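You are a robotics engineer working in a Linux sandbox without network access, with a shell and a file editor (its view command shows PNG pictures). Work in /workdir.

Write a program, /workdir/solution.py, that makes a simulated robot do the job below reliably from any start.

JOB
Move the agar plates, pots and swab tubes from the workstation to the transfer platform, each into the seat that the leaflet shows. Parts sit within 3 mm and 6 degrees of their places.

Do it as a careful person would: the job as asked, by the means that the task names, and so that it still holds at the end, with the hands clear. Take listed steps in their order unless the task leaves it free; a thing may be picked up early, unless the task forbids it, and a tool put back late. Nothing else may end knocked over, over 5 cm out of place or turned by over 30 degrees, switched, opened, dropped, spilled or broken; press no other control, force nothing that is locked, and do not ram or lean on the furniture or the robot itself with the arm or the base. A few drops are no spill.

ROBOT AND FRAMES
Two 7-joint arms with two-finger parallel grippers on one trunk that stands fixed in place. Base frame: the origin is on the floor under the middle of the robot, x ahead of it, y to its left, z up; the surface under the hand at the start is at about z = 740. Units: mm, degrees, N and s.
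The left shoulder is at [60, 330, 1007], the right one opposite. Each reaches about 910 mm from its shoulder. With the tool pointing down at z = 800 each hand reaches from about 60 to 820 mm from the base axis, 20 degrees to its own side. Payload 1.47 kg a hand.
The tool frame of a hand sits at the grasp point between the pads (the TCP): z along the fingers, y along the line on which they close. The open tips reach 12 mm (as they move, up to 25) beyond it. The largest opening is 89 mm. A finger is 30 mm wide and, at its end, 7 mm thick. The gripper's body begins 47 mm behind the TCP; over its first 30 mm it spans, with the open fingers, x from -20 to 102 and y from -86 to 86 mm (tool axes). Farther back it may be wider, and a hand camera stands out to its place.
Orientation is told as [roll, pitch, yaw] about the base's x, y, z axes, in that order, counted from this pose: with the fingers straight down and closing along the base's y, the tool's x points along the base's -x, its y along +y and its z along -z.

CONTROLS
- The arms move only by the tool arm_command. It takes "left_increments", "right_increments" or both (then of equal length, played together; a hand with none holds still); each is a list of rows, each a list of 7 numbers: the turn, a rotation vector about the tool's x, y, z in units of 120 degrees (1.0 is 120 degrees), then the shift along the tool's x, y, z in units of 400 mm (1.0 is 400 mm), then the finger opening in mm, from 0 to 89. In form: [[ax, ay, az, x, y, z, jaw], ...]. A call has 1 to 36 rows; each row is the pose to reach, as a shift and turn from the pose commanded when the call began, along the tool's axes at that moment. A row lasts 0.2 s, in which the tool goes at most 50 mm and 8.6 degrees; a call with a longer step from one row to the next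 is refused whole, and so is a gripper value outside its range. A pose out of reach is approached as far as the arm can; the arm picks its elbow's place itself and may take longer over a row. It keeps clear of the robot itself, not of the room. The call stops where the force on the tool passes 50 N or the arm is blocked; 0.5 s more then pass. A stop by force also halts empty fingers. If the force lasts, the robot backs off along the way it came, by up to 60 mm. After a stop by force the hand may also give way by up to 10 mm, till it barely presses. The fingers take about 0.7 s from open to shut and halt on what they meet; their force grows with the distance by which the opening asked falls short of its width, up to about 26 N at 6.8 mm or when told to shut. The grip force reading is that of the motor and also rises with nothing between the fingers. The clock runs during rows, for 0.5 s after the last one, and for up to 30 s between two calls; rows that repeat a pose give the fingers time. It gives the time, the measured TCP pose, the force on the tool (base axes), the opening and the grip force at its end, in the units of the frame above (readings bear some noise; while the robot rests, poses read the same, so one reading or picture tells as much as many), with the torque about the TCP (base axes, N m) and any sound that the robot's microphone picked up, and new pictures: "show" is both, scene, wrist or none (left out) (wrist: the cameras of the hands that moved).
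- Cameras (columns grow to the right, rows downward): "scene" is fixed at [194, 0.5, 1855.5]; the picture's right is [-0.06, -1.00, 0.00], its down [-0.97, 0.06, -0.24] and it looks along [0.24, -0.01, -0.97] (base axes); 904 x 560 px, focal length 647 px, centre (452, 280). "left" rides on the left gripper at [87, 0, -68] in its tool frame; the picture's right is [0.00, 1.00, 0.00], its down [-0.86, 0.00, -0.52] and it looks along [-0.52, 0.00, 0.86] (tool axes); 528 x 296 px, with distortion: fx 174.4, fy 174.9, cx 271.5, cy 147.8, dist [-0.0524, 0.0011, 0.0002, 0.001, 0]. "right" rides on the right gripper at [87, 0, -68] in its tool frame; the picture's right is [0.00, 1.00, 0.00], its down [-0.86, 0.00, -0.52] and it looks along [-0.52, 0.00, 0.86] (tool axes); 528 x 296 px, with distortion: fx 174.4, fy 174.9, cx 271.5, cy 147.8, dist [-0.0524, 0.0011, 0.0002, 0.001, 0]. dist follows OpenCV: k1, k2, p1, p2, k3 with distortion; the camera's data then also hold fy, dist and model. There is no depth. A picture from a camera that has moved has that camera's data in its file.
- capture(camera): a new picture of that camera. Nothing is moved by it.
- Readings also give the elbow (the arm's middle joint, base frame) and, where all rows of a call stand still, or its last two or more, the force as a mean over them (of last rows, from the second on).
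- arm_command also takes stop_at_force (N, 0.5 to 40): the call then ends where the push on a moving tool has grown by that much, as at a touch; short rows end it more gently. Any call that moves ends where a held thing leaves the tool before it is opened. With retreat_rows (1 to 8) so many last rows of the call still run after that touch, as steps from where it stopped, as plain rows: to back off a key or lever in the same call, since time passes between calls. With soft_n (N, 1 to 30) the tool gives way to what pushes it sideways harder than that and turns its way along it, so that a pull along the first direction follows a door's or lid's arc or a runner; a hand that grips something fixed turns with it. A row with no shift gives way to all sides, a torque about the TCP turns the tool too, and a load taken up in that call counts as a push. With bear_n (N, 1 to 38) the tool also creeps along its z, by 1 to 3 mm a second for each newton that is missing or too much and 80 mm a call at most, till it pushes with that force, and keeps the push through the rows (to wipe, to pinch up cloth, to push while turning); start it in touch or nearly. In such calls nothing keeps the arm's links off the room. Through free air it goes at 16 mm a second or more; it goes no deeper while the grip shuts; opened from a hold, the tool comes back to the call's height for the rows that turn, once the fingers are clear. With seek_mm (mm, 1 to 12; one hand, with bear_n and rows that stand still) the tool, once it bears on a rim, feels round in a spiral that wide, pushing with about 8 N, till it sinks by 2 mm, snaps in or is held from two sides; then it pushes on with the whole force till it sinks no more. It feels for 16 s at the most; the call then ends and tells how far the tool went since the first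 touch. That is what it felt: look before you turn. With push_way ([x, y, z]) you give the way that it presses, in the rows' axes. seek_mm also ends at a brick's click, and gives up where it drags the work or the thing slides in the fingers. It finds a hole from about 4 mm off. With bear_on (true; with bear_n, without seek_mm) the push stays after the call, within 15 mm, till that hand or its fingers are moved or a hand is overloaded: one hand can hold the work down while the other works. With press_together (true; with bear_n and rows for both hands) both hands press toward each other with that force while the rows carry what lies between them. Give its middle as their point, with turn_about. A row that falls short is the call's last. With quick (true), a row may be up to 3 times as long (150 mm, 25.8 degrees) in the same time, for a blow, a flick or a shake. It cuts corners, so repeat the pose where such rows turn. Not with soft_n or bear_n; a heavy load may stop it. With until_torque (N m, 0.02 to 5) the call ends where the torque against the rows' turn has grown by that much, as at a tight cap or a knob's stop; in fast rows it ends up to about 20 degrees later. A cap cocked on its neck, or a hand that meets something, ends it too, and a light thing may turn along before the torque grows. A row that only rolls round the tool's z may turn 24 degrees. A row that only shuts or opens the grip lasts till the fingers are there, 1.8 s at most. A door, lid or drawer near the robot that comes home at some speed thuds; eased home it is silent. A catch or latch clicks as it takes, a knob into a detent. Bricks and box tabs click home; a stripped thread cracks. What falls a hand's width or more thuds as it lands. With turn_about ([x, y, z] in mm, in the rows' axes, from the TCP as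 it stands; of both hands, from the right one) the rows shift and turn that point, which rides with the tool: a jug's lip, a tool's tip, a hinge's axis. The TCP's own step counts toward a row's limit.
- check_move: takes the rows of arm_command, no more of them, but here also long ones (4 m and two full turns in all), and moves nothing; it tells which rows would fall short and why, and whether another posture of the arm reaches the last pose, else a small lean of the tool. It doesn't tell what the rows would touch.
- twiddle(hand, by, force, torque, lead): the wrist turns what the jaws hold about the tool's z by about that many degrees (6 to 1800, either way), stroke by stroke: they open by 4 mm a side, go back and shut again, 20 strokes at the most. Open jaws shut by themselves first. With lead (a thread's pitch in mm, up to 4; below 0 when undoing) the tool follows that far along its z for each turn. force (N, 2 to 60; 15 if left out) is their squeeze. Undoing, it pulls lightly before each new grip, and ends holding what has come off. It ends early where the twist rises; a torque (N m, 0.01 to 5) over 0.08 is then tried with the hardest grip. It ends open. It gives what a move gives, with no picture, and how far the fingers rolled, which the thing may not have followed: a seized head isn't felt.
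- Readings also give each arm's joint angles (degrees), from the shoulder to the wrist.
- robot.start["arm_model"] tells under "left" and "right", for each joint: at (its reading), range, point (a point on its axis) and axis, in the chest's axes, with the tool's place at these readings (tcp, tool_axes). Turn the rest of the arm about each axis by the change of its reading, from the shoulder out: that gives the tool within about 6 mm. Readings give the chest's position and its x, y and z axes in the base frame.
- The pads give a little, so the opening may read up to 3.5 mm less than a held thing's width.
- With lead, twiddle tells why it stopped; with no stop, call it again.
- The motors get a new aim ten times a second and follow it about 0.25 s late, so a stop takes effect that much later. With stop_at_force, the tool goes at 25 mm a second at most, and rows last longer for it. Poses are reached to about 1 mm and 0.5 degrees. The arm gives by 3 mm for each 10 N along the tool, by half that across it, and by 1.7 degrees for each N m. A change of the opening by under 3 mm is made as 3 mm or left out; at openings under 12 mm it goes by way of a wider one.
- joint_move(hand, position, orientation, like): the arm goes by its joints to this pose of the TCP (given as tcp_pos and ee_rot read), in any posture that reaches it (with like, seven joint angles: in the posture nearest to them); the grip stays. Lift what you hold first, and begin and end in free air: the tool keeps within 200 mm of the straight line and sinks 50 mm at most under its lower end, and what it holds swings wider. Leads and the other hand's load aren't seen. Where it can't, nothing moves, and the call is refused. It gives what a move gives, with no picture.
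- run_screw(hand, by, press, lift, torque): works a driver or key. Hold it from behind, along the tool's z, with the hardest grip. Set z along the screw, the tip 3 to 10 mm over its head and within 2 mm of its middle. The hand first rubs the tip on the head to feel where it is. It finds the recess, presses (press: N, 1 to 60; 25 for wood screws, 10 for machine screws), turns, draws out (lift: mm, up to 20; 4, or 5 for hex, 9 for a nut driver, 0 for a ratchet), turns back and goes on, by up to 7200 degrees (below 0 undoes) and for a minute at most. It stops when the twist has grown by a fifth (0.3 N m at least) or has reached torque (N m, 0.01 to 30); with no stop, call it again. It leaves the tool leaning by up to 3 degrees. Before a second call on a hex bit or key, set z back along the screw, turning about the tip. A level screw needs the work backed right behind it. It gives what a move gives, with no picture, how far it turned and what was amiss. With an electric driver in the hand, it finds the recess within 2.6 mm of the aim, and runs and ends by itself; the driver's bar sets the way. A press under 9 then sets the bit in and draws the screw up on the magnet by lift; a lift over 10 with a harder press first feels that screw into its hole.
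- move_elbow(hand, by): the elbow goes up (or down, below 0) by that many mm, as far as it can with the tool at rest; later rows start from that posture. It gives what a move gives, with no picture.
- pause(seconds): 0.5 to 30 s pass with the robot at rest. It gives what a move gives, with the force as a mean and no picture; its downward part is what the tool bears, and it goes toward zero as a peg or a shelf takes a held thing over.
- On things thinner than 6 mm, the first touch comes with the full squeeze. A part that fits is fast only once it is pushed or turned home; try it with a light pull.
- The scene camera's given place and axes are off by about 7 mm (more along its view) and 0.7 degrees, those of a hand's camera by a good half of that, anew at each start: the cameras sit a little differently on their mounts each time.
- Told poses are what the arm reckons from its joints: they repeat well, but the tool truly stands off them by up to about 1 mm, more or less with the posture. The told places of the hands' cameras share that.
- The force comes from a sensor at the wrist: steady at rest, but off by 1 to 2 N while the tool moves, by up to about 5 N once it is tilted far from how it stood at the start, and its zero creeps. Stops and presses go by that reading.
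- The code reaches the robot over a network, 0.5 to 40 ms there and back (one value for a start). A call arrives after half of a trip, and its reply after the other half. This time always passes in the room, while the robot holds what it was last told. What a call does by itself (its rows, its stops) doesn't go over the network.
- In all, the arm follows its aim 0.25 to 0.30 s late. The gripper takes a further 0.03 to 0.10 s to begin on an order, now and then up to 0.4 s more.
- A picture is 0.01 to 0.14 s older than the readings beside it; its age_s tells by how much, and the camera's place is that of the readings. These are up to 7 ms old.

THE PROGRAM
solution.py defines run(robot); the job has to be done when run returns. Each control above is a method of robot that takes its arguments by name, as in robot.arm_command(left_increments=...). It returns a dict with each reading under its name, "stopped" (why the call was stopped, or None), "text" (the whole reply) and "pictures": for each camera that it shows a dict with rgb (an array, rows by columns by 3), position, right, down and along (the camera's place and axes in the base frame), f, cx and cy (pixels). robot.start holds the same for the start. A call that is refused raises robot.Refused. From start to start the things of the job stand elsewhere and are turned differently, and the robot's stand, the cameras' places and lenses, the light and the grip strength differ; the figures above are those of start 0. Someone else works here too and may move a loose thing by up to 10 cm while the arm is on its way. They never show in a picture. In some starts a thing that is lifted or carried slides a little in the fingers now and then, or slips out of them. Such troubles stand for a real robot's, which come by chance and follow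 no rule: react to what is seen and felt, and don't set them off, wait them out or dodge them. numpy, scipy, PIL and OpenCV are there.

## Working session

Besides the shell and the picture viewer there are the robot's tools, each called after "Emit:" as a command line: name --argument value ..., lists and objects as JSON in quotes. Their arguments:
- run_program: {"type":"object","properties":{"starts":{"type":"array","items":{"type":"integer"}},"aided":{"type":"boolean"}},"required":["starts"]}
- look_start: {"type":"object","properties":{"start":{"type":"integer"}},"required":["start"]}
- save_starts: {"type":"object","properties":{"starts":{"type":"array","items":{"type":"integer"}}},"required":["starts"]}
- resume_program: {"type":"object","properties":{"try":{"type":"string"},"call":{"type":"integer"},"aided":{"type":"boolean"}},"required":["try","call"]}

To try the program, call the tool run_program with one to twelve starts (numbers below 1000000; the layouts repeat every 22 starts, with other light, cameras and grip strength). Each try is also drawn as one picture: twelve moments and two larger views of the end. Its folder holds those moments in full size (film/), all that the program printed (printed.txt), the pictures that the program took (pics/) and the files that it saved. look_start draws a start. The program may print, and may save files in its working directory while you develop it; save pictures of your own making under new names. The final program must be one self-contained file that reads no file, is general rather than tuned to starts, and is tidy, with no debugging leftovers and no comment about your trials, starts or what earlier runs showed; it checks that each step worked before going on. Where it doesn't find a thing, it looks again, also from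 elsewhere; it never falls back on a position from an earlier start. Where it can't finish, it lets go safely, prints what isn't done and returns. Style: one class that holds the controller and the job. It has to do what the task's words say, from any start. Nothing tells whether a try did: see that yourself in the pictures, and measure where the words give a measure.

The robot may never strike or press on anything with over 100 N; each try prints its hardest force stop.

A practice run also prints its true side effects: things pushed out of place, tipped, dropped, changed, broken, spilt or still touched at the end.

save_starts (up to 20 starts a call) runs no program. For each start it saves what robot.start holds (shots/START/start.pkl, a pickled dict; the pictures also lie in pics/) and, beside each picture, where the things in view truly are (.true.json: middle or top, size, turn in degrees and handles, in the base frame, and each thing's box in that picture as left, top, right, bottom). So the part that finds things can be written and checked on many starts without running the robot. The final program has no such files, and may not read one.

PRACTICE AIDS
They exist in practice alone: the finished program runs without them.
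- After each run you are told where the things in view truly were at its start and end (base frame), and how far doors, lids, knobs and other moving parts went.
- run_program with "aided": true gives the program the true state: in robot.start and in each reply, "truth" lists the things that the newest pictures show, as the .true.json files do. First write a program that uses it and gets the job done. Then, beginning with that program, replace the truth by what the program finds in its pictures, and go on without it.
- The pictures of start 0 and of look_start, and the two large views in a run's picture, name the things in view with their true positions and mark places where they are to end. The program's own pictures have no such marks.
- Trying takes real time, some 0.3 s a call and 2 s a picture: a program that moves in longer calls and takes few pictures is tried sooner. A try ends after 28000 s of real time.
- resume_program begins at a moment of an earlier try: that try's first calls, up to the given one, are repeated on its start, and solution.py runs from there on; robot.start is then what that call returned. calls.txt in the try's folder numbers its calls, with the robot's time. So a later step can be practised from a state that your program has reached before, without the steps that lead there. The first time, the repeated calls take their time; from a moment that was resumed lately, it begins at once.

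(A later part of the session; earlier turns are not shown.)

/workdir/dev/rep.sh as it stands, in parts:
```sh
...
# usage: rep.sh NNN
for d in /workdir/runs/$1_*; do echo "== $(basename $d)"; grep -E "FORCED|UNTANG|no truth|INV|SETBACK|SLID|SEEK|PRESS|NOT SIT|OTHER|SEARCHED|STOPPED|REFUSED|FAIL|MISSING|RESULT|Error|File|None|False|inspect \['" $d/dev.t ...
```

```bash
cd /workdir; sed -n 820,1220p src/cell.py
```

```text
                   ([(x, y) for x in (64, 110) for y in (-22, 32, 95, 154)], (0.25, 0.25, 0.25)),
                   ([(x, y) for x in (-30, 30) for y in (-152, -78, 0, 78, 152)], (0.9, 0.9, 0.9)),
                   ([(x, y) for x in (-70, 145) for y in (-150, -75, 0, 75, 150)], (1.5, 1.5, 1.4))]
        probes = self.on_plan(np.vstack([points for points, _ in patches]))
        pattern = np.vstack([[rgb] * len(points) for points, rgb in patches]).ravel()
        pattern = self.unit(pattern - pattern.mean())
        anchor = self.on_plan(np.mean(TUBE_BLOCK, axis=1))
        guesses = []
        for view in views:
            for blob in self.blobs(view, "amber"):
                centre = self.at_height(view, blob.middle, self.table + anchor[2])[0]
                if blob.valid.all() and self.within(self.platform, centre)[0] > DECK[0][1]:
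                    guesses += [np.r_[centre - self.turn("z", yaw) @ anchor, yaw]
                                for yaw in self.platform[3] + np.arange(-30, 31, 2.5)]
        if not guesses:
            return None
        points = np.array([self.placed(guess, probes) for guess in guesses])
        votes = np.zeros(len(guesses))
        for view in views:
            pixels = self.project(view, points)
            seen = self.sample(view.image, pixels).reshape(len(guesses), -1)
            likeness = self.unit(seen - seen.mean(1, keepdims=True)) @ pattern
            votes += np.maximum(likeness - 0.5, 0) * (self.shown(view, pixels).mean(1) > 0.7)
        if votes.max() < 0.3:
            return None
        return self.fit_leaflet(views, guesses[votes.argmax()])

    def fit_leaflet(self, views, place):
        start = np.r_[place, self.mount[views[0].hand]]
        return self.align(views, self.plan_outline(), start, start, [10, 10, 1, 4] + [0] * 6,
                          (4, 3, 2, 1.5))[0][:4]

    def read_plan(self, views):
        """The parts in loading order, each with its seat, or None if the plan is not legible."""
        parts, platform = [], [self.block(self.platform, spans) for spans in (DECK, TUBE_BLOCK)]
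        for kind in KINDS:
            tints = []
            for x, y in kind.seats:
                points = self.placed(self.leaflet,
                                     self.on_plan(RING[::4] * kind.radius * 0.35 + [x, y, 0]))
                readings = []
                for view in views:
                    pixels = self.project(view, points)
                    if (self.shown(view, pixels).all()
                            and not self.hidden(view, points, platform).any()):
                        readings.append((np.linalg.det(np.cov(pixels.T)),
                                         self.sample(view.image, pixels).mean(0)))
                if not readings:
                    return None
                sizes, colours = zip(*readings)
                tints.append(np.average(colours, axis=0, weights=np.square(sizes)))
            tints = np.array(tints)
            tints = self.unit((tints - tints.mean(0)).ravel())
            matches = []
            for order in permutations(kind.colours):
                palette = np.array([COLOURS[colour][0] for colour in order])
                matches.append((self.unit((palette - palette.mean(0)).ravel()) @ tints, order))
            (second, _), (best, order) = sorted(matches)[-2:]
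            if best < 0.8 or 1 - second < 1.5 * (1 - best):
                return None
            parts += [Record(name=f"{colour} {kind.name}", kind=kind, colour=colour, seat=seat,
                             foot=None, axis=UP, last=None, sights=[], failures=[], absent=[],
                             steady=False, seated=False, staged=False, dropped=False, inverted=False)
                      for colour, seat in zip(order[::-1], kind.seats[::-1])]
        return parts

    def spot_swab_box(self, views):
        """A solid round the large pink print of the box of swabs, if there is one."""
        height, best = self.table + SWAB_BOX_HEIGHT, None
        for view in views:
            outlines = [self.at_height(view, blob.outline, height)
                        for blob in self.blobs(view, "pink")]
            outlines = [o for o in outlines if 90 < np.ptp(o, axis=0).max() < 260]
            if outlines:
                points = np.vstack(outlines)
                span = np.linalg.norm(points.mean(0) - view.place)
                if best is None or span < best[0]:
                    best = span, points
        if best is None:
            return None
        low, high = best[1].min(0), best[1].max(0)
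        spans = [(low[0], max(high[0], low[0] + 110)), (low[1] - 5, high[1] + 5), (self.table, height)]
        return self.block(np.zeros(4), spans)

    # ---------------------------------------------------------------- finding the parts

    def mark(self, kind, foot, axis):
        return self.cylinder(foot, axis, kind.mark[0], kind.mark[1:])

    def patches(self, view, part):
        return self.blobs(view, part.colour, part.kind is PLATE and part.dropped)

    def pale(self, view, part, foot):
        """Whether a plate that has been dropped looks as its underside does."""
        if part.kind is not PLATE or not part.dropped:
            return False
        disc = np.vstack([foot + 12 * UP + RING * radius for radius in (6, 12, 18)])
        colours = self.sample(view.image, self.project(view, disc))
        return np.percentile(self.saturation(colours), 80) < PALE[part.colour]

    def match(self, view, part, foot, axis):
        """How well, from 0 to 1, the view shows the part in this pose, and by which blob."""
        expected = self.extent(view, self.mark(part.kind, foot, axis))
        size = expected.mean()
        blobs = self.patches(view, part)
        if not blobs:
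            return 0.0, None
        extents, valid = (np.array(column) for column in zip(*((b.extent, b.valid) for b in blobs)))
        gaps, whole = np.minimum(np.abs(extents - expected) / (1 + 0.25 * size), 2), valid.mean(1)
        merits = (1 - (gaps * valid).mean(1) / whole) * np.minimum(min(1, 0.4 + size / 15), 0.3 + whole)
        return (merits.max(), blobs[merits.argmax()]) if merits.max() > 0 else (0.0, None)

    def fit_part(self, part, blobs, foot, axis, spread, frame=None):
        """The pose that best explains the blobs, and its misfit in pixels.

        The spread tells how far the mark may shift along the frame's axes and turn about them.
        """
        frame = np.eye(3) if frame is None else frame
        middle = np.mean(part.kind.mark[1:])
        points, solids = self.mark(part.kind, foot, axis), self.obstacles(but=[part.name])
        usable = []
        for blob in blobs:
            tips = points[(self.project(blob.view, points) @ RING[:, :2].T).argmax(0)]
            usable.append(blob.valid & ~self.hidden(blob.view, tips, solids))

        def pose(x):
            turned = Rotation.from_rotvec(frame @ x[3:], degrees=True).apply(axis)
            return foot + frame @ x[:3] + (axis - turned) * middle, turned

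        def misfit(x):
            moved = self.mark(part.kind, *pose(x))
            return np.concatenate([(self.extent(blob.view, moved) - blob.extent)[good]
                                   for blob, good in zip(blobs, usable)])

        x = np.zeros(6)
        for scale in (3, 0.8):
            x = self.solve(misfit, x, np.zeros(6), spread, scale, 1.2, 3)
        errors = np.minimum(np.abs(misfit(x)), 3)
        return *pose(x), errors.mean() if len(errors) > 8 else 3.0

    def silhouette(self, view, part, foot, axis):
        """The points on the outline of a part's mark that the view can show, and their normals.

        Gives None if too much of the outline is hidden.
        """
        points = self.mark(part.kind, foot, axis)
        hull = cv2.convexHull(self.project(view, points).astype(np.float32), returnPoints=False)
        if len(hull) < 8:
            return None
        rim, tangents = self.polygon(points[hull.ravel()], part.kind.radius / 5)
        pixels = self.project(view, rim)
        normals = self.unit(self.project(view, rim + tangents) - pixels)[:, ::-1] * [1, -1]
        usable = (self.shown(view, pixels + 3 * normals)
                  & ~self.hidden(view, rim, self.obstacles(but=[part.name])))
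        return (rim[usable], normals[usable]) if usable.mean() > 0.6 else None

    def confirm(self, view, part, foot, axis=UP):
        """The part's exact foot if its outline is seen within a few mm of this pose, else None."""
        silhouette = self.silhouette(view, part, foot, axis)
        if silhouette is None:
            return None
        rim, normals = silhouette
        if part.colour == "black":
            strength = 0.3 * (0.55 - view.image.max(2))
        else:
            tint = self.chroma(COLOURS[part.colour][0])
            strength = (self.chroma(view.image) * abs(tint) / tint).real.astype(np.float32)
        grid = np.arange(-5, 5.1, 0.5)
        shifts = np.array(list(product(grid, grid, [0])))
        pixels = self.project(view, rim + shifts[:, None])
        inside, outside = (self.sample(strength, pixels + side * normals) for side in (-1.3, 1.3))
        steps = inside - outside
        scores = (np.sign(steps) * np.sqrt(np.abs(steps))).mean(1)
        best = scores.argmax()
        core = self.sample(strength, (pixels[best] + pixels[best].mean(0)) / 2)
        if ((steps[best] > 0.008).mean() < 0.85 or np.median(core) < 0.025
                or np.abs(shifts[best]).max() == grid[-1]):
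            return None
        return foot + np.average(shifts, axis=0, weights=np.maximum(scores - 0.97 * scores[best], 0))

    def support(self, points):
        """The height of what lies under points."""
        heights = np.full(np.shape(points)[:-1], self.table)
        fixtures = [(self.rack, MAT)] if self.rack is not None else []
        fixtures += [(self.platform, spans) for spans in (DECK, PLATE_ROW, POT_BLOCK, TUBE_BLOCK)]
        for place, spans in fixtures:
            local, (low, high) = self.within(place, points)[..., :2], np.transpose(spans)
            heights[((local > low[:2]) & (local < high[:2])).all(-1)] = place[2] + high[2]
        for kind in KINDS:
            gaps = np.linalg.norm(local[..., None, :] - np.array(kind.seats), axis=-1).min(-1)
            heights[gaps < kind.bore] = self.table + FLOOR
        return heights

    def guesses(self, part, blob, near):
        """The resting poses in which the part could be that blob."""
        kind, view = part.kind, blob.view
        middle = np.mean(kind.mark[1:])
        rests = [(middle, [UP])]
        if kind is not PLATE or part.dropped:
            rests.append((kind.radius, RING[:16:2]))
        for level, (height, axes) in product(self.table + np.array([3, FLOOR + 3, FLOOR + 21]), rests):
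            centre = self.at_height(view, blob.middle, level + height)[0]
            size = kind.mark[0] * view.lens[0, 0] / max((centre - view.camera[0]) @ view.camera[1][:, 2], 1)
            if (not 0.5 < blob.area / size ** 2 < 14
                    or not all(low < value < high for value, (low, high) in zip(centre, BENCH))
                    or any(np.linalg.norm((centre - spot)[:2]) < 35 for spot in part.absent)
                    or (near is not None and np.linalg.norm((centre - near)[:2]) > 170)
                    or abs(self.support(centre) - level) > 9):
                continue
            options = []
            for axis in axes:
                expected = self.extent(view, self.mark(kind, centre - axis * middle, axis))
                shift, growth, misfit = self.compare(blob, expected)
                if max(abs(growth), misfit) < 0.6 + 0.25 * expected.mean():
                    options.append((misfit, self.project(view, centre) + shift, axis))
            for _, pixel, axis in sorted(options, key=lambda option: option[0])[:1]:
                yield self.at_height(view, pixel, level + height)[0], axis

    def find(self, part, views, near=None, least=0.45):
        """The part's likeliest pose in the views, with the blobs that show it, or None."""
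        middle = np.mean(part.kind.mark[1:])
        fixtures = self.obstacles(but=[other.name for other in self.parts if not other.seated])
        solids = self.obstacles(but=[part.name])
        if part.seated:
            fixtures = solids
        poses = [] if part.foot is None else [(part.foot + part.axis * middle, part.axis)]
        for view in views:
            for blob in self.patches(view, part):
                for centre, axis in self.guesses(part, blob, near) if blob.whole > 0.4 else ():
                    if (all(np.linalg.norm(centre - known) > 2 or axis @ way < 0.95
                            for known, way in poses)
                            and min(self.distance(solid, centre[None])[0] for solid in solids) > 1
                            and not self.hidden(view, centre[None], fixtures)[0]):
                        poses.append((centre, axis))

        def weigh(foot, axis):
            matches = [self.match(view, part, foot, axis) for view in views]
            return Record(foot=foot, axis=axis, blobs=[blob for merit, blob in matches if merit > 0.1],
                          merit=sum(merit for merit, _ in matches) * (1 if axis[2] > 0.7 else 0.9))

        best = None
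        rough = sorted((weigh(centre - axis * middle, axis) for centre, axis in poses),
                       key=lambda guess: -guess.merit)
        for guess in [g for g in rough if g.axis[2] > 0.7][:2] + [g for g in rough if g.axis[2] <= 0.7][:2]:
            if guess.blobs and guess.merit > 0.5 * rough[0].merit:
                spread = (20, 20, 4, 5, 5, 0) if guess.axis[2] > 0.7 else (20, 20, 3, 0, 0, 15)
                guess = weigh(*self.fit_part(part, guess.blobs, guess.foot, guess.axis, spread)[:2])
                if guess.blobs and guess.merit > (best.merit if best else least):
                    best = guess
        return best

    def body_side(self, part, blobs, centre, axis):
        """The axis of a lying part, turned so that it points from the body to the cap."""
        kind = part.kind
        along = np.linspace(kind.radius + 5, np.mean(kind.mark[1:]) - 4, 12)
        side = np.cross(UP, axis)

        def contrast(view, way):
            spine = centre - np.outer(along, way)
            lines = spine + np.array([0, 1.6, -1.6])[:, None, None] * kind.radius * side
            pixels = self.project(view, lines)
            inside, left, right = self.sample(view.image, pixels)
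            change = np.minimum(np.abs(inside - left).sum(1), np.abs(inside - right).sum(1))
            tan = self.chroma(inside) * np.exp(-1j * np.radians(SPECIMEN_HUE))
            change += 4 * np.maximum(tan.real - 2 * np.abs(tan.imag), 0)
            return (change * self.shown(view, pixels[0])).sum()

        return max((axis, -axis), key=lambda way: sum(contrast(b.view, way) for b in blobs))

    def adopt(self, part, found):
        """Take a finding as the part's pose, together with earlier sights that agree with it."""
        kind, foot, axis = part.kind, found.foot, found.axis
        middle = np.mean(kind.mark[1:])
        still = part.foot is not None and np.linalg.norm(
            (part.foot + part.axis * middle - foot - axis * middle)[:2]) < 6
        blobs = (part.sights if still else []) + found.blobs
        part.sights = blobs = sorted(blobs, key=lambda blob: blob.area)[-4:]
        part.steady = False
        if axis[2] < 0.7:
            foot, axis, _ = self.fit_part(part, blobs, foot, axis, (20, 20, 3, 0, 0, 15))
            centre = foot + axis * middle
            axis = self.body_side(part, blobs, centre, axis)
            foot = centre - axis * middle
        else:
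            base = np.r_[foot[:2] + axis[:2] * middle, 0]
            level = base[2] = self.support(base)
            flat = self.fit_part(part, blobs, base, UP, (20, 20, 0.5, 0, 0, 0))
            foot, axis, misfit = self.fit_part(part, blobs, flat[0], UP, (20, 20, 4, 6, 6, 0))
            inner, outer = (self.support(base + RING * reach) for reach in (5, kind.sprawl))
            on_edge = inner.min() < level or outer.max() > level
            askew = self.angle(axis, UP) > 10 or foot[2] > level + 4
            foot[2] = max(foot[2], min(level, outer.min()))
            if kind is TUBE or not (on_edge or (askew and flat[2] > misfit + 0.3)):
                foot, axis, part.steady = np.r_[flat[0][:2], level], UP, True
        part.foot, part.axis, part.last = foot, axis, foot
        part.inverted = axis[2] > 0.7 and all(self.pale(blob.view, part, foot) for blob in blobs)

    def lose(self, part, place):
        part.foot, part.axis, part.last, part.seated = None, UP, place, False
        part.sights, part.failures = [], []

    def in_seat(self, view, part):
        foot = self.confirm(view, part, self.seat(part))
        return (foot is not None and not self.pale(view, part, foot)
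                and np.linalg.norm(foot - self.seat(part)) < (2.8 if part.kind is PLATE else 4))

    def sits(self, view, part):
        """Whether the view shows the part in its seat; if so, it counts as seated."""
        if not self.in_seat(view, part):
            return False
        part.foot, part.axis, part.steady, part.seated = self.seat(part), UP, True, True
        return True

    def follow(self, view, part):
        """Measure a part anew near where it was. Tells whether it was seen."""
        foot = self.confirm(view, part, part.foot, part.axis)
        if foot is None or not part.steady:
            found = self.find(part, [view], part.foot, 0.4)
            if found and (foot is None or np.linalg.norm(found.foot - foot) < 25):
                self.adopt(part, found)
                foot = self.confirm(view, part, part.foot) if part.steady else None
            elif foot is None:
                return False
        if foot is not None:
            part.foot = part.last = foot
            part.inverted &= self.pale(view, part, foot)
        return True

    def follow_others(self, view, target):
        """Notice loose parts near the camera that have been moved. Tells whether any was."""
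        moved = False
        for part in self.parts:
            if (part is target or part.foot is None or part.seated
                    or np.linalg.norm(part.foot - view.place) > 350
                    or self.match(view, part, part.foot, part.axis)[1]
                    or self.confirm(view, part, part.foot, part.axis) is not None):
                continue
            found = self.find(part, [view], part.foot, 0.7)
            if (found and self.silhouette(view, part, part.foot, part.axis)
                    and self.angle(found.axis, part.axis) < 20
                    and abs(found.foot[2] - part.foot[2]) < 12
                    and self.confirm(view, part, found.foot, found.axis) is not None):
                self.adopt(part, found)
                moved = True
        return moved

    def spot_rack(self, views):
        """The rack's place from the tubes that stand in it and the edges of its mat, or None."""
        feet = [part.foot for part in self.parts
                if part.kind is TUBE and part.foot is not None and part.axis[2] > 0.9]
        if not feet:
            return None
        curves = [self.polygon([(x0, y0, z), (x0, y1, z), (x1, y1, z), (x1, y0, z)], 8)
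                  for (x0, x1), (y0, y1), (_, z) in (MAT, RACK)]
        outline = [np.vstack(column) for column in zip(*curves)]
        middle = np.median(feet, axis=0)
        fits = []
        for shift in (0, -0.5, 0.5, -1, 1) if len(feet) < len(TUBE.seats) else (0,):
            start = np.r_[middle[0], middle[1] + shift * RACK_PITCH, self.table, self.platform[3],
                          self.mount[views[0].hand]]
            fits.append(self.align(views, outline, start, start, [6, 6, 0, 4] + [0] * 6, (4, 3, 2)))
        return max(fits, key=lambda fit: fit[1])[0][:4]

    # ---------------------------------------------------------------- survey

    def bench_lookouts(self, hand, second=False):
        side = 1 if hand == "left" else -1
        stops = ([(380, 380, 0, 270), (620, 380, 15, 235), (800, 200, 25, 180), (640, 20, 10, 120),
                  (380, 60, 0, 90)] if not second else
                 [(330, 220, 0, 40), (560, 200, 0, 50), (760, 400, 20, 140), (880, 80, 35, 200),
                  (500, 500, 0, 300)])
        return [(np.array([x, y * side, self.table]), 230, lean, heading)
                for x, y, lean, heading in stops]

    def find_platform(self):
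        for hand, y in product(HANDS, (-230, -30, -380, 200)):
            view = self.look_at(hand, np.array([570, y, self.table]), 270, -15, 330)
            self.platform = self.spot_platform(view) if view else None
            if self.platform is not None:
                self.seater = min(HANDS, key=lambda h: np.linalg.norm(
                    (self.arms[h].shoulder - self.platform[:3])[:2]))
                return
        raise Setback("the transfer platform was not found")

    def study_platform(self, hand):
        """Calibrate the hand's camera on views from all round the platform."""
        stops = [(10, 0, 190, 0, 320), (30, -70, 130, 0, 270), (10, 0, 200, 15, 180),
                 (30, 70, 130, 0, 90), (10, 0, 150, 0, 40)]
        for extra in (0, 50):
            views = self.looks(hand, [
                (self.placed(self.platform, (x, y, FLOOR)), distance + extra, lean, heading)
                for x, y, distance, lean, heading in stops])
            if len(views) > 2 and self.calibrate(hand, views, settled=hand != self.seater):
                return views
            stops.reverse()
        raise Setback(f"the {hand} camera could not measure the platform")

    def read_leaflet(self, views):
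        hand = self.seater
        for y in (-150, 0, 150, None):
            self.leaflet = self.spot_leaflet(views)
```

```bash
cd /workdir; sed -n 1220,1600p src/cell.py
```

```text
            self.leaflet = self.spot_leaflet(views)
            if self.leaflet is not None or y is None:
                break
            views += self.looks(hand, [(self.placed(self.platform, (70, y, FLOOR)), 140, 0, 320)])
        if self.leaflet is None:
            raise Setback("the leaflet was not found")
        close = []
        for y, distance, heading in ((-130, 55, 270), (60, 55, 80), (-160, 70, 300), (0, 70, 50)):
            target = self.placed(self.leaflet, self.on_plan((-70, y, 0)) - [45, 0, 0])
            target[2] = self.table + TUBE_BLOCK[2][1]
            close += self.looks(hand, [(target, distance, 0, heading)])
            if close:
                self.leaflet = self.fit_leaflet(close, self.leaflet)
                parts = self.read_plan(views + close)
                if parts:
                    return parts
        raise Setback("the leaflet could not be read")

    def collect(self, parts, views):
        for part in reversed(parts):
            found = self.find(part, views, least=1.0)
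            if found:
                part.sights = []
                self.adopt(part, found)

    def survey(self):
        self.find_platform()
        views = self.study_platform(self.seater)
        self.parts = self.read_leaflet(views)
        other = HANDS[self.seater == "right"]
        views += self.looks(self.seater, self.bench_lookouts(self.seater)[3:])
        views += self.study_platform(other)
        for second in (False, True):
            views += self.looks(other, self.bench_lookouts(other, second))
            self.swab_box = self.spot_swab_box(views)
            self.collect([part for part in self.parts if part.kind is TUBE], views)
            self.rack = self.spot_rack([view for view in views if view.hand == other])
            self.collect(self.parts, views)
            if all(part.foot is not None for part in self.parts):
                break
        self.overview = views

    def search(self, part):
        """Look for a part round the place where it last was, then all over the bench."""
        lookouts = []
        if part.last is not None:
            hand = min(HANDS, key=lambda h: np.linalg.norm(self.arms[h].shoulder - part.last))
            target = np.r_[part.last[:2], self.table]
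            lookouts += [(hand, (target, 210, lean, heading))
                         for lean, heading in ((15, 180), (0, 280), (0, 80), (0, 325))]
        for second, hand in product((False, True), HANDS):
            lookouts += [(hand, where) for where in self.bench_lookouts(hand, second)]
        views = []
        for hand, where in lookouts:
            views += self.looks(hand, [where])
            if views and self.sits(views[-1], part):
                return
            found = self.find(part, views, least=0.9)
            if found:
                self.adopt(part, found)
                return
        part.absent = []
        raise Setback(f"the {part.name} was not found")

    # ---------------------------------------------------------------- planning

    def hold(self, hand, part, lean, grip, rim):
        """How a part sits in the hand at this lean to its axis, with the tips above a rim."""
        (height, width), lying = grip, part.axis[2] < 0.7 and part.kind is not PLATE
        tip = self.fingertip(width)
        axis = self.turn("y", -lean) @ -UP
        slant = np.radians(lean - 90 * np.sign(lean) * lying)
        sink = width / 2 - 2 if lying else height - rim
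        contact = (tip - 12) * UP
        if 12 * np.cos(slant) + 15 * abs(np.sin(slant)) > sink:
            side = -1 if slant < 0 else 1
            back = min(15, 0.35 * sink / max(abs(np.tan(slant)), 1e-6))
            contact = ([-15 * side, 0, tip]
                       + self.turn("y", -np.degrees(slant)) @ [side * back, 0, -sink])
        return Record(hand=hand, part=part, lean=lean, height=height, width=width, axis=axis,
                      foot=contact - height * axis)

    def stance(self, load, foot, axis, spin):
        """The tool's pose that has the load in the given pose, spun about its axis."""
        axes = self.frame_along(axis) @ self.attitude(load.lean, spin)
        return foot - axes @ load.foot, axes

    def best_stance(self, load, foot, axis, solids, plays, shunned=()):
        """The best spin and finger play for a hand that comes straight down, or None."""
        for play in plays:
            best = self.best_spin(load, foot, axis, solids, play, shunned)
            if best:
                return best
        return None

    def best_spin(self, load, foot, axis, solids, play, shunned):
        hand, width = load.hand, load.width
        spins = np.degrees(np.arctan2(axis[1], axis[0])) + np.arange(0, 360, 10)
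        places, axes = map(np.array, zip(*(self.stance(load, foot, axis, spin) for spin in spins)))
        arm = self.posture(hand, places, axes)
        headings = np.array([self.polar(hand, *pose)[5] for pose in zip(places, axes)])
        ease = (np.minimum(arm.slack, 30) / 10 - arm.twist / 25 - np.maximum(arm.flex - 105, 0) / 8
                - np.maximum(np.abs(headings - 180) - 120, 0) / 12)
        for spin in shunned:
            ease -= 4 * (np.abs((spins - spin + 180) % 360 - 180) < 35)
        shut, wide = self.hand_balls(width), self.hand_balls(width + play)
        balls = np.vstack([shut[0], wide[0]]), np.r_[shut[1], wide[1]]
        best = None
        upright = (np.abs(axes[:, 2, 1]) < 0.4) & (axes[:, 2, 2] < 0)
        for i in sorted(np.flatnonzero(arm.ok & upright), key=lambda i: -ease[i]):
            if best and ease[i] + 8 <= best.merit:
                break
            if self.clearance(hand, places[[i]], axes[[i]], balls, solids, 2) < 0.8:
                continue
            column = places[i] + np.outer([6, 20, 45, 90], UP)
            gap = self.clearance(hand, column, axes[[i] * 4], balls, solids, 8)
            if gap > 3 and (best is None or ease[i] + gap > best.merit):
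                best = Record(merit=ease[i] + gap, spin=spins[i], play=play)
        return best

    def seat(self, part):
        return self.placed(self.platform, (*part.seat, FLOOR))

    def bare(self, spot):
        """Whether the survey showed plain table round a spot."""
        points = np.vstack([spot + RING * radius for radius in (15, 30, 45, 60)])
        for view in self.overview:
            pixels = self.project(view, points)
            if self.shown(view, pixels).all() and np.linalg.norm(view.place - spot) < 520:
                colours = self.sample(view.image, pixels)
                if np.abs(colours / np.median(colours, axis=0) - 1).max() < 0.3:
                    return True
        return False

    def staging_spots(self, part):
        """Free spots on the table in reach of both arms, the roomiest first."""
        solids = self.obstacles(but=[part.name])[1:]
        spots = np.array([(x, y, self.table) for x, y in STAGING])
        room = np.min([self.distance(solid, spots + 3 * UP) for solid in solids], axis=0)
        merit = np.minimum(room, 110) - 0.1 * np.linalg.norm(spots[:, :2] - [450, -30], axis=1)
        return [spots[i] for i in np.argsort(-merit) if room[i] > 55 and self.bare(spots[i])][:3]

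    def moves(self, part, stage):
        """The moves to consider for a part, best first: hand, lean, grip, and the goal's pose."""
        kind, lying = part.kind, part.axis[2] < 0.7
        grip, spots = kind.grips[0], self.staging_spots(part)
        leans = (60, 68) if lying else (0, 15, 25, 35, 45, 55, 62)
        ready = (part.steady and not part.inverted) or kind is TUBE
        direct = [(self.seater, lean, grip, self.seat(part), UP) for lean in leans
                  if ready and not stage]
        gentle = [move for move in direct if move[1] <= kind.lean or lying]
        yield from gentle
        if part.inverted and part.steady and not stage:
            for hand, spot, azimuth in product(HANDS, spots, range(0, 360, 45)):
                axis = self.turn("yz", [FLIP, azimuth]) @ UP
                yield hand, leans[-1], grip, spot + FLIP_HEIGHT * UP, axis
        if kind is not TUBE and (stage or not ready or not part.staged):
            for lean, hand, spot in product(leans, HANDS, spots):
                yield hand, lean, grip, spot, UP
        yield from direct[len(gentle):]
        if lying:
            for lean, grip, hand, spot, swing in product(
                    (90, -90, 115, -65, 65, -115, 135, -45), kind.grips, HANDS, spots[:2],
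                    (60, 100, -100)):
                axis = self.turn("yz", [90, self.bearing(self.seater, spot) + swing]) @ UP
                yield hand, lean, grip, spot + grip[1] / 2 * UP - axis * kind.height / 2, axis

    def plan(self, part, stage=False):
        """The easiest move that takes the part to its seat or nearer to it, or None."""
        solids, picks = self.obstacles(but=[part.name]), {}
        on_platform = self.support(part.foot) > self.table + FLOOR - 1
        for hand, lean, grip, foot, axis in self.moves(part, stage):
            shunned = [spin for *key, spin in part.failures if key == [hand, lean]]
            seats = np.array_equal(foot, self.seat(part))
            rim = 6 if seats or on_platform or not part.steady else 4
            load, key = self.hold(hand, part, lean, grip, rim), (hand, lean, grip, rim)
            if key not in picks:
                picks[key] = len(shunned) < 2 and self.best_stance(
                    load, part.foot, part.axis, solids, (18, 9), shunned)
            if picks[key] and self.best_stance(load, foot, axis, solids, (8,)):
                return Record(load=load, pick=picks[key], foot=foot, axis=axis, seats=seats)
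        return None

    # ---------------------------------------------------------------- picking and placing

    def sight(self, hand, part):
        """Look at the part that is to be taken. Tells whether the plan for it still holds."""
        foot, axis, rest = part.foot, part.axis, (part.steady, part.inverted)
        view = self.look(hand)
        if not self.follow(view, part):
            self.lose(part, foot)
            part.absent.append(foot + axis * np.mean(part.kind.mark[1:]))
            raise Setback(f"the {part.name} is not where it was")
        return (not self.follow_others(view, part) and (part.steady, part.inverted) == rest
                and np.linalg.norm(part.foot - foot) < 8 and self.angle(part.axis, axis) < 15)

    def grasp_pose(self, load, axes):
        """The pose for taking the part as it now lies, with the tool's axes nearest to these."""
        part = load.part
        closing = self.frame_along(part.axis).T @ axes[:, 1]
        return self.stance(load, part.foot, part.axis, np.degrees(np.arctan2(-closing[0], closing[1])))

    def pick(self, load, stance):
        """Take the part. Tells whether it was taken, which it is not if things have moved."""
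        hand, part, width = load.hand, load.part, load.width
        place, axes = self.stance(load, part.foot, part.axis, stance.spin)
        self.travel(hand, place + 85 * UP, axes, width + stance.play)
        for height in (36, 0):
            if not self.sight(hand, part):
                return False
            place, axes = self.grasp_pose(load, axes)
            if self.lower(hand, place + height * UP, axes):
                self.slide(hand, np.r_[self.pose(hand)[0][:2], place[2] + 85])
                raise Setback(f"the fingers met something beside the {part.name}")
        self.set_jaw(hand, 0)
        if abs(self.state[hand + "_width"] - width + 1) > 3.5:
            self.set_jaw(hand, width + stance.play)
            self.slide(hand, place + 85 * UP, step=15)
            raise Setback(f"the fingers did not close on the {part.name}")
        place, axes = self.pose(hand)
        contact = (part.foot + part.axis * load.height - place) @ axes * [1, 0, 1]
        load.foot = contact - load.axis * load.height
        self.load, part.seated, part.absent = load, False, []
        self.slide(hand, place + 36 * UP, step=12)
        return True

    def insert(self, place, axes, depth):
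        """Lower the load to a pose in a bore of this depth. Tells whether it went in.

        A hand that stops short has met the rim, unless the load has slid in the fingers.
        """
        hand, part = self.load.hand, self.load.part
        press = dict(bear_n=5, push_way=(-UP @ axes).tolist())

        def short():
            return self.pose(hand)[0][2] - place[2]

        def entered():
            return short() < max(1.8, depth - 4) or self.in_seat(self.look(hand), part)

        for spiral in (5, 8, 12):
            if not self.lower(hand, place - 7 * UP, axes):
                return False
            if short() < 1.8 or not depth:
                return short() < 20
            if entered():
                self.slide(hand, self.pose(hand)[0], settle=8, **press)
                return True
            self.slide(hand, self.pose(hand)[0], seek_mm=spiral, **press)
            if entered():
                return True
            self.slide(hand, self.pose(hand)[0] + 10 * UP, step=10)
        return False

    def put(self, foot, axis):
        """Carry the load to a pose, lower it there by feel and let go.

        A plate that is being turned over is let go just above the table, past its tipping point.
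        """
        load = self.load
        hand, part = load.hand, load.part
        stance = self.best_stance(load, foot, axis, self.obstacles(), (14, 8))
        if stance is None:
            raise Setback(f"there is no room to set the {part.name} down")
        in_bore = np.array_equal(foot, self.seat(part)) or (
            part.kind is TUBE and axis[2] > 0.7 and foot[2] > self.table + 1)
        depth = part.kind.depth if in_bore else 0
        place, axes = self.stance(load, foot, axis, stance.spin)
        self.travel(hand, place + (depth + 24) * UP, axes)
        if axis[2] < -0.2:
            self.lower(hand, place, axes)
            self.release(stance.play)
            part.dropped = True
            return
        if not self.insert(place, axes, depth):
            raise Setback(f"the {part.name} did not go down where it should")
        self.release(stance.play)
        part.foot, part.axis, part.steady = foot, axis, axis[2] > 0.99

    def release(self, play):
        load, self.load = self.load, None
        place = self.pose(load.hand)[0]
        self.lose(load.part, place)
        self.set_jaw(load.hand, load.width + play)
        self.slide(load.hand, place + 45 * UP, step=15, settle=1)

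    def put_back(self):
        """Free the hand after a setback: set the load aside, back or else down where it is."""
        hand, part = self.load.hand, self.load.part
        poses = [(spot, UP) for spot in self.staging_spots(part)[:1]]
        poses.insert(0 if part.kind is TUBE else 1, (part.foot, part.axis))
        for foot, axis in poses:
            if self.load:
                self.attempt(self.put, foot, axis)
        if self.load:
            place, axes = self.pose(hand)
            self.attempt(self.lower, hand, np.r_[place[:2], self.table], axes)
        if self.load:
            self.attempt(self.release, 12)

    # ---------------------------------------------------------------- the job

    @staticmethod
    def attempt(step, *arguments):
        try:
            step(*arguments)
        except Setback as setback:
            print(f"Setback: {setback}.")

    def plan_around(self, part):
        """A move that takes a neighbour out of the part's way, or None."""
        loose = [other for other in self.parts if other is not part and other.foot is not None
                 and not other.seated and np.linalg.norm(other.foot - part.foot) < 200]
        loose.sort(key=lambda other: np.linalg.norm(other.foot - part.foot))
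        return next(filter(None, (self.plan(other, stage=True) for other in loose)), None)

    def advance(self, part):
        """Make one move that brings the part to its seat or nearer to it."""
        if part.foot is None:
            self.search(part)
            if part.seated:
                return
        move = self.plan(part) or self.plan_around(part)
        if move is None:
            self.lose(part, part.foot)
            raise Setback(f"no way to take the {part.name} was found")
        hand, part = move.load.hand, move.load.part
        try:
            if not self.pick(move.load, move.pick):
                return
        except Setback:
            part.failures.append((hand, move.load.lean, move.pick.spin))
            raise
        self.put(move.foot, move.axis)
        part.staged = not move.seats
        if part.foot is not None:
            view = self.look(hand)
            if not (self.sits(view, part) if move.seats else self.follow(view, part)):
                self.lose(part, move.foot)

    def load_part(self, part):
        for _ in range(MOVES_PER_PART):
            if not part.seated:
                self.attempt(self.advance, part)
            if self.load:
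                self.put_back()

    def inspect(self):
        """Look over the platform; a seated part that is no longer seen in its seat is lost."""
        doubtful = [part for part in self.parts if part.seated]
        for x, y, lean, heading in ((20, 0, 0, 325), (40, -80, 0, 270), (40, 80, 0, 90),
                                    (20, 0, 15, 180), (40, -80, 0, 90)):
            if doubtful:
                target = self.placed(self.platform, (x, y, FLOOR))
                for view in self.looks(self.seater, [(target, 150, lean, heading)]):
                    doubtful = [part for part in doubtful if not self.sits(view, part)]
        for part in doubtful:
            self.lose(part, part.foot)

    def run(self):
        try:
            self.survey()
            for _ in range(ROUNDS):
                for part in self.parts:
                    self.load_part(part)
                self.inspect()
                if all(part.seated for part in self.parts):
                    break
        except Setback as setback:
            print(f"Stopped: {setback}.")
        for hand in HANDS:
            self.attempt(self.park, hand)
        missing = [part.name for part in self.parts if not part.seated]
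        if missing or not self.parts:
            print("Not done: not in their seats are " + (", ".join(missing) or "all parts") + ".")
        else:
            print("Done: all parts are in their seats.")


def run(robot):
    Loader(robot).run()
```

```bash
cd /workdir; cat dev/devrun.py; cat dev/exp3.py; cat dev/ed.py
```

```text
import sys,time,pickle,traceback,numpy as np
import cell
np.set_printoptions(suppress=True,linewidth=200)
from cell import *
class Proxy:
    def __init__(s,r,log): s.r=r; s.start=r.start; s.Refused=r.Refused; s.log=log; s.n=0; s.truth={}; s.pic=None; s.caps=0
    def __getattr__(s,name):
        f=getattr(s.r,name)
        def g(**k):
            s.n+=1
            try: o=f(**k)
            except s.Refused as e:
                s.log(f'REFUSED {name} {str(e)[:300]}'); raise
            for t in o.get('truth') or []: s.truth[t['name']]=t
            if name=='capture':
                s.caps+=1
                if s.truth and not o.get('truth'): s.log('no truth',s.caps,list(o.keys())[-4:])
            if name=='capture': s.pic=o['pictures'][k['camera']]
            if o.get('stopped') and 'stop_at_force' not in k and 'sank' not in o['stopped']: s.log(f'STOPPED {name} {o["stopped"]}')
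            return o
        return g
def tname(p): return p.name if p.kind is PLATE else f'{p.colour}-capped {p.kind.name}'
class Dev(Loader):
    def __init__(s,robot):
        s.f=open('dev.txt','w'); s.shots=[]; s.t0=time.process_time()
        super().__init__(Proxy(robot,s.log))
    def log(s,*a):
        print(f'[{s.robot.n} {s.state["clock"]:.0f}s cpu{time.process_time()-s.t0:.0f}]',*a,file=s.f,flush=True)
    def look(s,hand):
        v=super().look(hand); v.n=len(s.shots)
        s.shots.append(dict(h=hand,pic=s.robot.pic,st={k:x for k,x in s.state.items() if k not in('pictures','truth','text','arm_model')},truth=dict(s.robot.truth),load=s.load and (s.load.part.name,s.load.foot,s.load.axis),call=s.robot.n))
        return v
    def err(s,p,foot=None,axis=None):
        t=s.robot.truth.get(tname(p))
        if foot is None: foot,axis=p.foot,p.axis
        if foot is None: return f'{p.name}: MISSING'
        c=foot+axis*p.kind.height/2
        if not t: return f'{p.name}: {c.round(1)} tilt {s.angle(axis,UP):.0f}'
        return f'{p.name}: err {(c-t["centre"]).round(1)} tilt {s.angle(axis,UP):.0f}/{t["tilt"]} {"steady" if p.steady else "ASKEW"}{" INV" if p.inverted else ""} n{len(p.sights)}'
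    def cross(s,hand,place,axes,width=None):
        try: super().cross(hand,place,axes,width)
        except Setback as e:
            s.log('CROSS FAIL',hand,s.polar(hand,place,axes).round(),s.polar_now(hand).round(),np.round(s.state[hand+'_joint angles']),e); raise
    def untangle(s,hand,heading):
        q=np.round(s.state[hand+'_joint angles']); super().untangle(hand,heading); s.log('UNTANGLE',hand,q,np.round(s.state[hand+'_joint angles']))
    def calibrate(s,hand,views,settled):
        ok=super().calibrate(hand,views,settled); s.log('calib',hand,len(views),ok,s.platform.round(1),s.mount[hand].round(2),s.agree); return ok
    def align(s,views,*a):
        x,n=super().align(views,*a); s.agree=n/len(views); return x,n
    def read_plan(s,views):
        p=super().read_plan(views); s.log('plan',len(views),p and [q.colour for q in p]); return p
    def save(s):
        st={k:v for k,v in s.robot.start.items()}
        pickle.dump(dict(start=st,shots=s.shots,mount=s.mount,platform=s.platform,leaflet=s.leaflet,rack=s.rack,swab_box=s.swab_box),open('log.pkl','wb'))
    def survey(s):
        super().survey()
        s.log('leaflet',s.leaflet.round(1),'rack',s.rack.round(1),'box',s.swab_box and (s.swab_box.centre.round(),s.swab_box.half.round()))
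        for p in s.parts: s.log('  ',s.err(p))
    def plan(s,part,*a,**k):
        m=super().plan(part,*a,**k)
        s.log('PLAN',part.name,part.foot.round(),m and (m.load.hand,m.load.lean,'spin %.0f merit %.1f play %d'%(m.pick.spin,m.pick.merit,m.pick.play),'seat' if m.seats else m.foot.round())); return m
    def sight(s,hand,part):
        try: r=super().sight(hand,part)
        finally: s.log('  sight',len(s.shots)-1,s.err(part))
        return r
    def rel(s,tag):
        l=s.load
        if not s.robot.truth: return
        s.robot.capture(camera=l.hand); t=s.robot.truth[tname(l.part)]; p,R=s.pose(l.hand)
        d=(np.array(t['centre'])-p)@R-(l.foot+l.axis*l.part.kind.height/2)
        s.log('  ',tag,'rel(tool)',d.round(1),'tilt',t['tilt'],'SLID' if np.linalg.norm(d)>2.5 or t['tilt']>2 else '')
    def insert(s,place,axes,depth):
        s.rel('over'); n=s.robot.n; r=super().insert(place,axes,depth)
        s.log('   insert',r,(s.pose(s.load.hand)[0]-place).round(1),'calls',s.robot.n-n); return r
    def slide(s,hand,place,*a,**k):
        if 'bear_n' in k: s.log('   SEEK' if 'seek_mm' in k else '   PRESS')
        return super().slide(hand,place,*a,**k)
    def sits(s,view,part):
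        r=super().sits(view,part)
        if not r and sys._getframe(1).f_code.co_name=='advance': s.log('   NOT SITTING',view.n,part.name)
        return r
    def follow_others(s,view,target):
        old=[p.foot for p in s.parts]; r=super().follow_others(view,target)
        for p,o in zip(s.parts,old):
            if p.foot is not o: s.log('   OTHER MOVED',view.n,o.round(),s.err(p))
        return r
    def search(s,part):
        try: super().search(part)
        finally: s.log('  SEARCHED',len(s.shots)-1,s.err(part),s.robot.truth.get(tname(part),{}).get('centre'))
    def inspect(s):
        super().inspect(); s.log('inspect',[p.name for p in s.parts if not p.seated])
    def advance(s,part):
        try: super().advance(part)
        except Setback as e: s.log('SETBACK',e); raise
    def result(s):
        s.robot.capture(camera='scene'); out=[]
        for p in s.parts:
            t=s.robot.truth.get(tname(p))
            if t:
                e=np.array(t['centre'])-s.seat(p)-UP*p.kind.height/2
                out.append(f"{p.colour[:3]}{e.round().astype(int).tolist()}t{t['tilt']}"+('' if p.seated else '!'))
        s.log('RESULT',' '.join(out))
def run(robot):
    d=Dev(robot)
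    try:
        d.run(); d.result()
    except Exception: d.log(traceback.format_exc())
    d.save()
from devrun import *
import json,os
CFG=json.load(open('/workdir/dev/cfg.json'))
class X(Dev):
    rng=np.random.default_rng(); armed=None
    def cross(s,hand,place,axes,width=None):
        l=s.load; s.armed=None
        if l and l.hand==hand and not getattr(l.part,'forced',0) and s.rng.random()<CFG['p'][KINDS.index(l.part.kind)]: s.armed=l
        try: super().cross(hand,place,axes,width)
        finally: s.armed=None
    def play(s,hand,places,axes,settle=0,**o):
        l=s.armed
        if l and len(places)>5:
            k=int(s.rng.integers(2,min(len(places),35))); l.part.forced=1
            rows=s.rows(hand,s.pose(hand),places[:k+1],axes[:k+1])
            for r in rows[-3:]: r[6]=l.width+7
            s.state=s.robot.arm_command(**{hand+'_increments':rows}); s.jaw[hand]=l.width+7
            s.load=None; l.part.dropped=True; s.lose(l.part,s.pose(hand)[0]); s.armed=None
            s.log('FORCED DROP',l.part.name,k,len(places),places[k].round())
            raise Setback('dropped')
        return super().play(hand,places,axes,settle,**o)
    def load_part(s,p):
        if p.colour in CFG.get('invert',[]) and p.kind is PLATE and not p.dropped:
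            for _ in range(4):
                p.inverted=True; s.pale=lambda *a: True
                for _ in range(3):
                    s.attempt(s.advance,p)
                    if s.load: s.put_back()
                    if p.foot is None: break
                del s.pale; s.attempt(s.search,p)
                if s.robot.truth[tname(p)]['tilt']>90: break
        super().load_part(p)
    def attempt(s,step,*a):
        try: step(*a)
        except Setback as e:
            if step!=s.advance: s.log('SETBACK2',e)
def run(robot):
    d=X(robot)
    try: d.run(); d.result()
    except Exception: d.log(traceback.format_exc())
    d.save()
class Ed:
    def __init__(s,f='/workdir/src/cell.py'): s.f=f; s.s=open(f).read()
    def rep(s,a,b):
        assert s.s.count(a)==1,(s.s.count(a),a)
        s.s=s.s.replace(a,b)
    def between(s,a,b,new):
        assert s.s.count(a)==1,(s.s.count(a),a)
        i=s.s.index(a); j=s.s.index(b,i)
        s.s=s.s[:i]+new+s.s[j:]
    def done(s): open(s.f,'w').write(s.s); compile(s.s,s.f,'exec')
```

```bash
cd /workdir; wc -l runs/017_*/dev.txt; sed 's/ cpu[0-9]*//' runs/017_start2/dev.txt | grep -vE "calib|sight|over rel|insert True" | cut -c1-150 | head -50
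```

```text
  316 runs/017_start1/dev.txt
  139 runs/017_start2/dev.txt
  455 total
[15 28s] plan 6 ['purple', 'yellow', 'red', 'brown', 'blue', 'orange', 'green', 'green', 'black', 'pink']
[47 85s] leaflet [775.2 -33.3 739.3  -3. ] rack [729.3 151.  739.5  -0.1] box (array([909., 470., 780.]), array([60., 97., 40.]))
[47 85s]    purple agar plate: err [-0.3  0.3 -0.5] tilt 0/0 steady n4
[47 85s]    yellow agar plate: err [-0.5  0.7 -0.5] tilt 0/0 steady n4
[47 85s]    red agar plate: err [ 0.4  0.9 -0.5] tilt 0/0 steady n4
[47 85s]    brown agar plate: err [-0.6  1.  -0.5] tilt 0/0 steady n4
[47 85s]    blue pot: err [-1.   1.1  0. ] tilt 0/0 steady n4
[47 85s]    orange pot: err [-0.7 -1.3  0. ] tilt 0/0 steady n4
[47 85s]    green pot: err [ 1.1 -0.1  1.4] tilt 90/86 ASKEW n4
[47 85s]    green swab tube: err [-0.1  1.3  0. ] tilt 0/0 steady n4
[47 85s]    black swab tube: err [-0.5  0.2  0. ] tilt 0/0 steady n4
[47 85s]    pink swab tube: err [-0.2  0.7  0. ] tilt 0/0 steady n4
[47 85s] PLAN purple agar plate [687. 274. 746.] ('left', 0, 'spin 60 merit 11.0 play 18', array([380., -60., 740.]))
[61 120s] PLAN purple agar plate [379. -60. 740.] ('right', 0, 'spin 210 merit 11.0 play 18', 'seat')
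[76 149s] PLAN yellow agar plate [565. 255. 746.] ('right', 62, 'spin 290 merit 5.2 play 18', array([380., -60., 787.]))
[93 183s]   SEARCHED 27 yellow agar plate: err [-0.3  0.9 -0.5] tilt 0/180 steady INV n1 [412.0, -32.0, 748.0]
[93 183s] PLAN yellow agar plate [412. -31. 740.] ('right', 62, 'spin 290 merit 7.2 play 9', array([380., -60., 787.]))
[94 183s] STOPPED arm_command stopped in row 10 (right hand): the arm was blocked (forearm on something outside); the commanded pose is now the measur
[94 187s] CROSS FAIL right [ 39. 457. 852.   0.  62. 251.] [ 40. 443. 897.   0.  45. 225.] [107. -40. -81. 154.   2.  11. -66.] the right hand did not
[94 187s] SETBACK the right hand did not get where it should
[94 187s] PLAN yellow agar plate [412. -31. 740.] ('right', 62, 'spin 150 merit 4.8 play 9', array([380., -60., 787.]))
[96 192s] UNTANGLE right [107. -40. -81. 154.   2.  11. -66.] [ 41.  -1.  -0. 118.   0.  63.  72.]
[111 218s]   SEARCHED 30 yellow agar plate: err [ 0.1  1.2 -0.5] tilt 0/0 steady n1 [408.0, -34.0, 748.0]
[111 218s] PLAN yellow agar plate [408. -33. 740.] ('right', 0, 'spin 140 merit 11.0 play 18', 'seat')
[125 240s] PLAN red agar plate [821. 244. 740.] ('left', 15, 'spin 160 merit 9.7 play 18', array([380., -60., 740.]))
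[140 268s] PLAN red agar plate [380. -61. 740.] ('right', 0, 'spin 110 merit 11.0 play 18', 'seat')
[145 281s] PLAN red agar plate [ 405. -109.  740.] ('right', 0, 'spin 140 merit 11.0 play 18', 'seat')
[160 302s] PLAN brown agar plate [564.  97. 746.] ('right', 62, 'spin 140 merit 8.5 play 18', array([380., -60., 787.]))
[177 333s]   SEARCHED 45 brown agar plate: err [-0.   0.8 -0.5] tilt 0/180 steady INV n2 [412.0, -32.0, 748.0]
[177 333s] PLAN brown agar plate [412. -31. 740.] ('right', 62, 'spin 290 merit 6.9 play 9', array([380., -60., 787.]))
[183 344s] SETBACK the fingers met something beside the brown agar plate
[183 344s] PLAN brown agar plate [413. -32. 740.] ('right', 62, 'spin 150 merit 4.9 play 9', array([380., -60., 787.]))
[199 376s]   SEARCHED 50 brown agar plate: err [-0.1  0.9 -0.5] tilt 0/0 steady n1 [411.0, -29.0, 748.0]
[199 376s] PLAN brown agar plate [411. -28. 740.] ('right', 0, 'spin 110 merit 11.0 play 18', 'seat')
[210 394s]    SEEK
[214 406s] PLAN blue pot [563. 396. 740.] ('left', 0, 'spin 70 merit 11.0 play 18', array([380., -60., 740.]))
[230 437s] PLAN blue pot [378. -60. 740.] ('right', 0, 'spin 110 merit 11.0 play 18', 'seat')
[244 463s] PLAN orange pot [411.  88. 740.] ('right', 0, 'spin 110 merit 11.0 play 18', 'seat')
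[257 484s] PLAN green pot [477. 279. 760.] ('right', 60, 'spin 357 merit 9.5 play 18', array([380., -30., 740.]))
[257 484s] CROSS FAIL right [ 61. 704. 856.   0. -30. 297.] [ 24. 640. 913.   0.   0.  66.] [ 23.  36.   2.  75.  -1.  69. 114.] the right hand finds 
[257 484s] SETBACK the right hand finds no clear way
[257 484s] PLAN green pot [477. 279. 760.] ('right', 60, 'spin 357 merit 5.5 play 18', array([380., -30., 740.]))
[257 484s] CROSS FAIL right [ 61. 704. 856.   0. -30. 297.] [ 24. 640. 913.   0.   0.  66.] [ 23.  36.   2.  75.  -1.  69. 114.] the right hand finds 
[257 484s] SETBACK the right hand finds no clear way
[257 484s] PLAN green pot [477. 279. 760.] ('right', 68, 'spin 357 merit 9.9 play 18', array([380., -30., 740.]))
[257 484s] CROSS FAIL right [ 60. 705. 857.   0. -22. 297.] [ 24. 640. 913.   0.   0.  66.] [ 23.  36.   2.  75.  -1.  69. 114.] the right hand finds 
[257 484s] SETBACK the right hand finds no clear way
[257 484s] PLAN green pot [477. 279. 760.] ('right', 68, 'spin 357 merit 5.9 play 18', array([380., -30., 740.]))
[257 484s] CROSS FAIL right [ 60. 705. 857.   0. -22. 297.] [ 24. 640. 913.   0.   0.  66.] [ 23.  36.   2.  75.  -1.  69. 114.] the right hand finds 
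[257 484s] SETBACK the right hand finds no clear way
```

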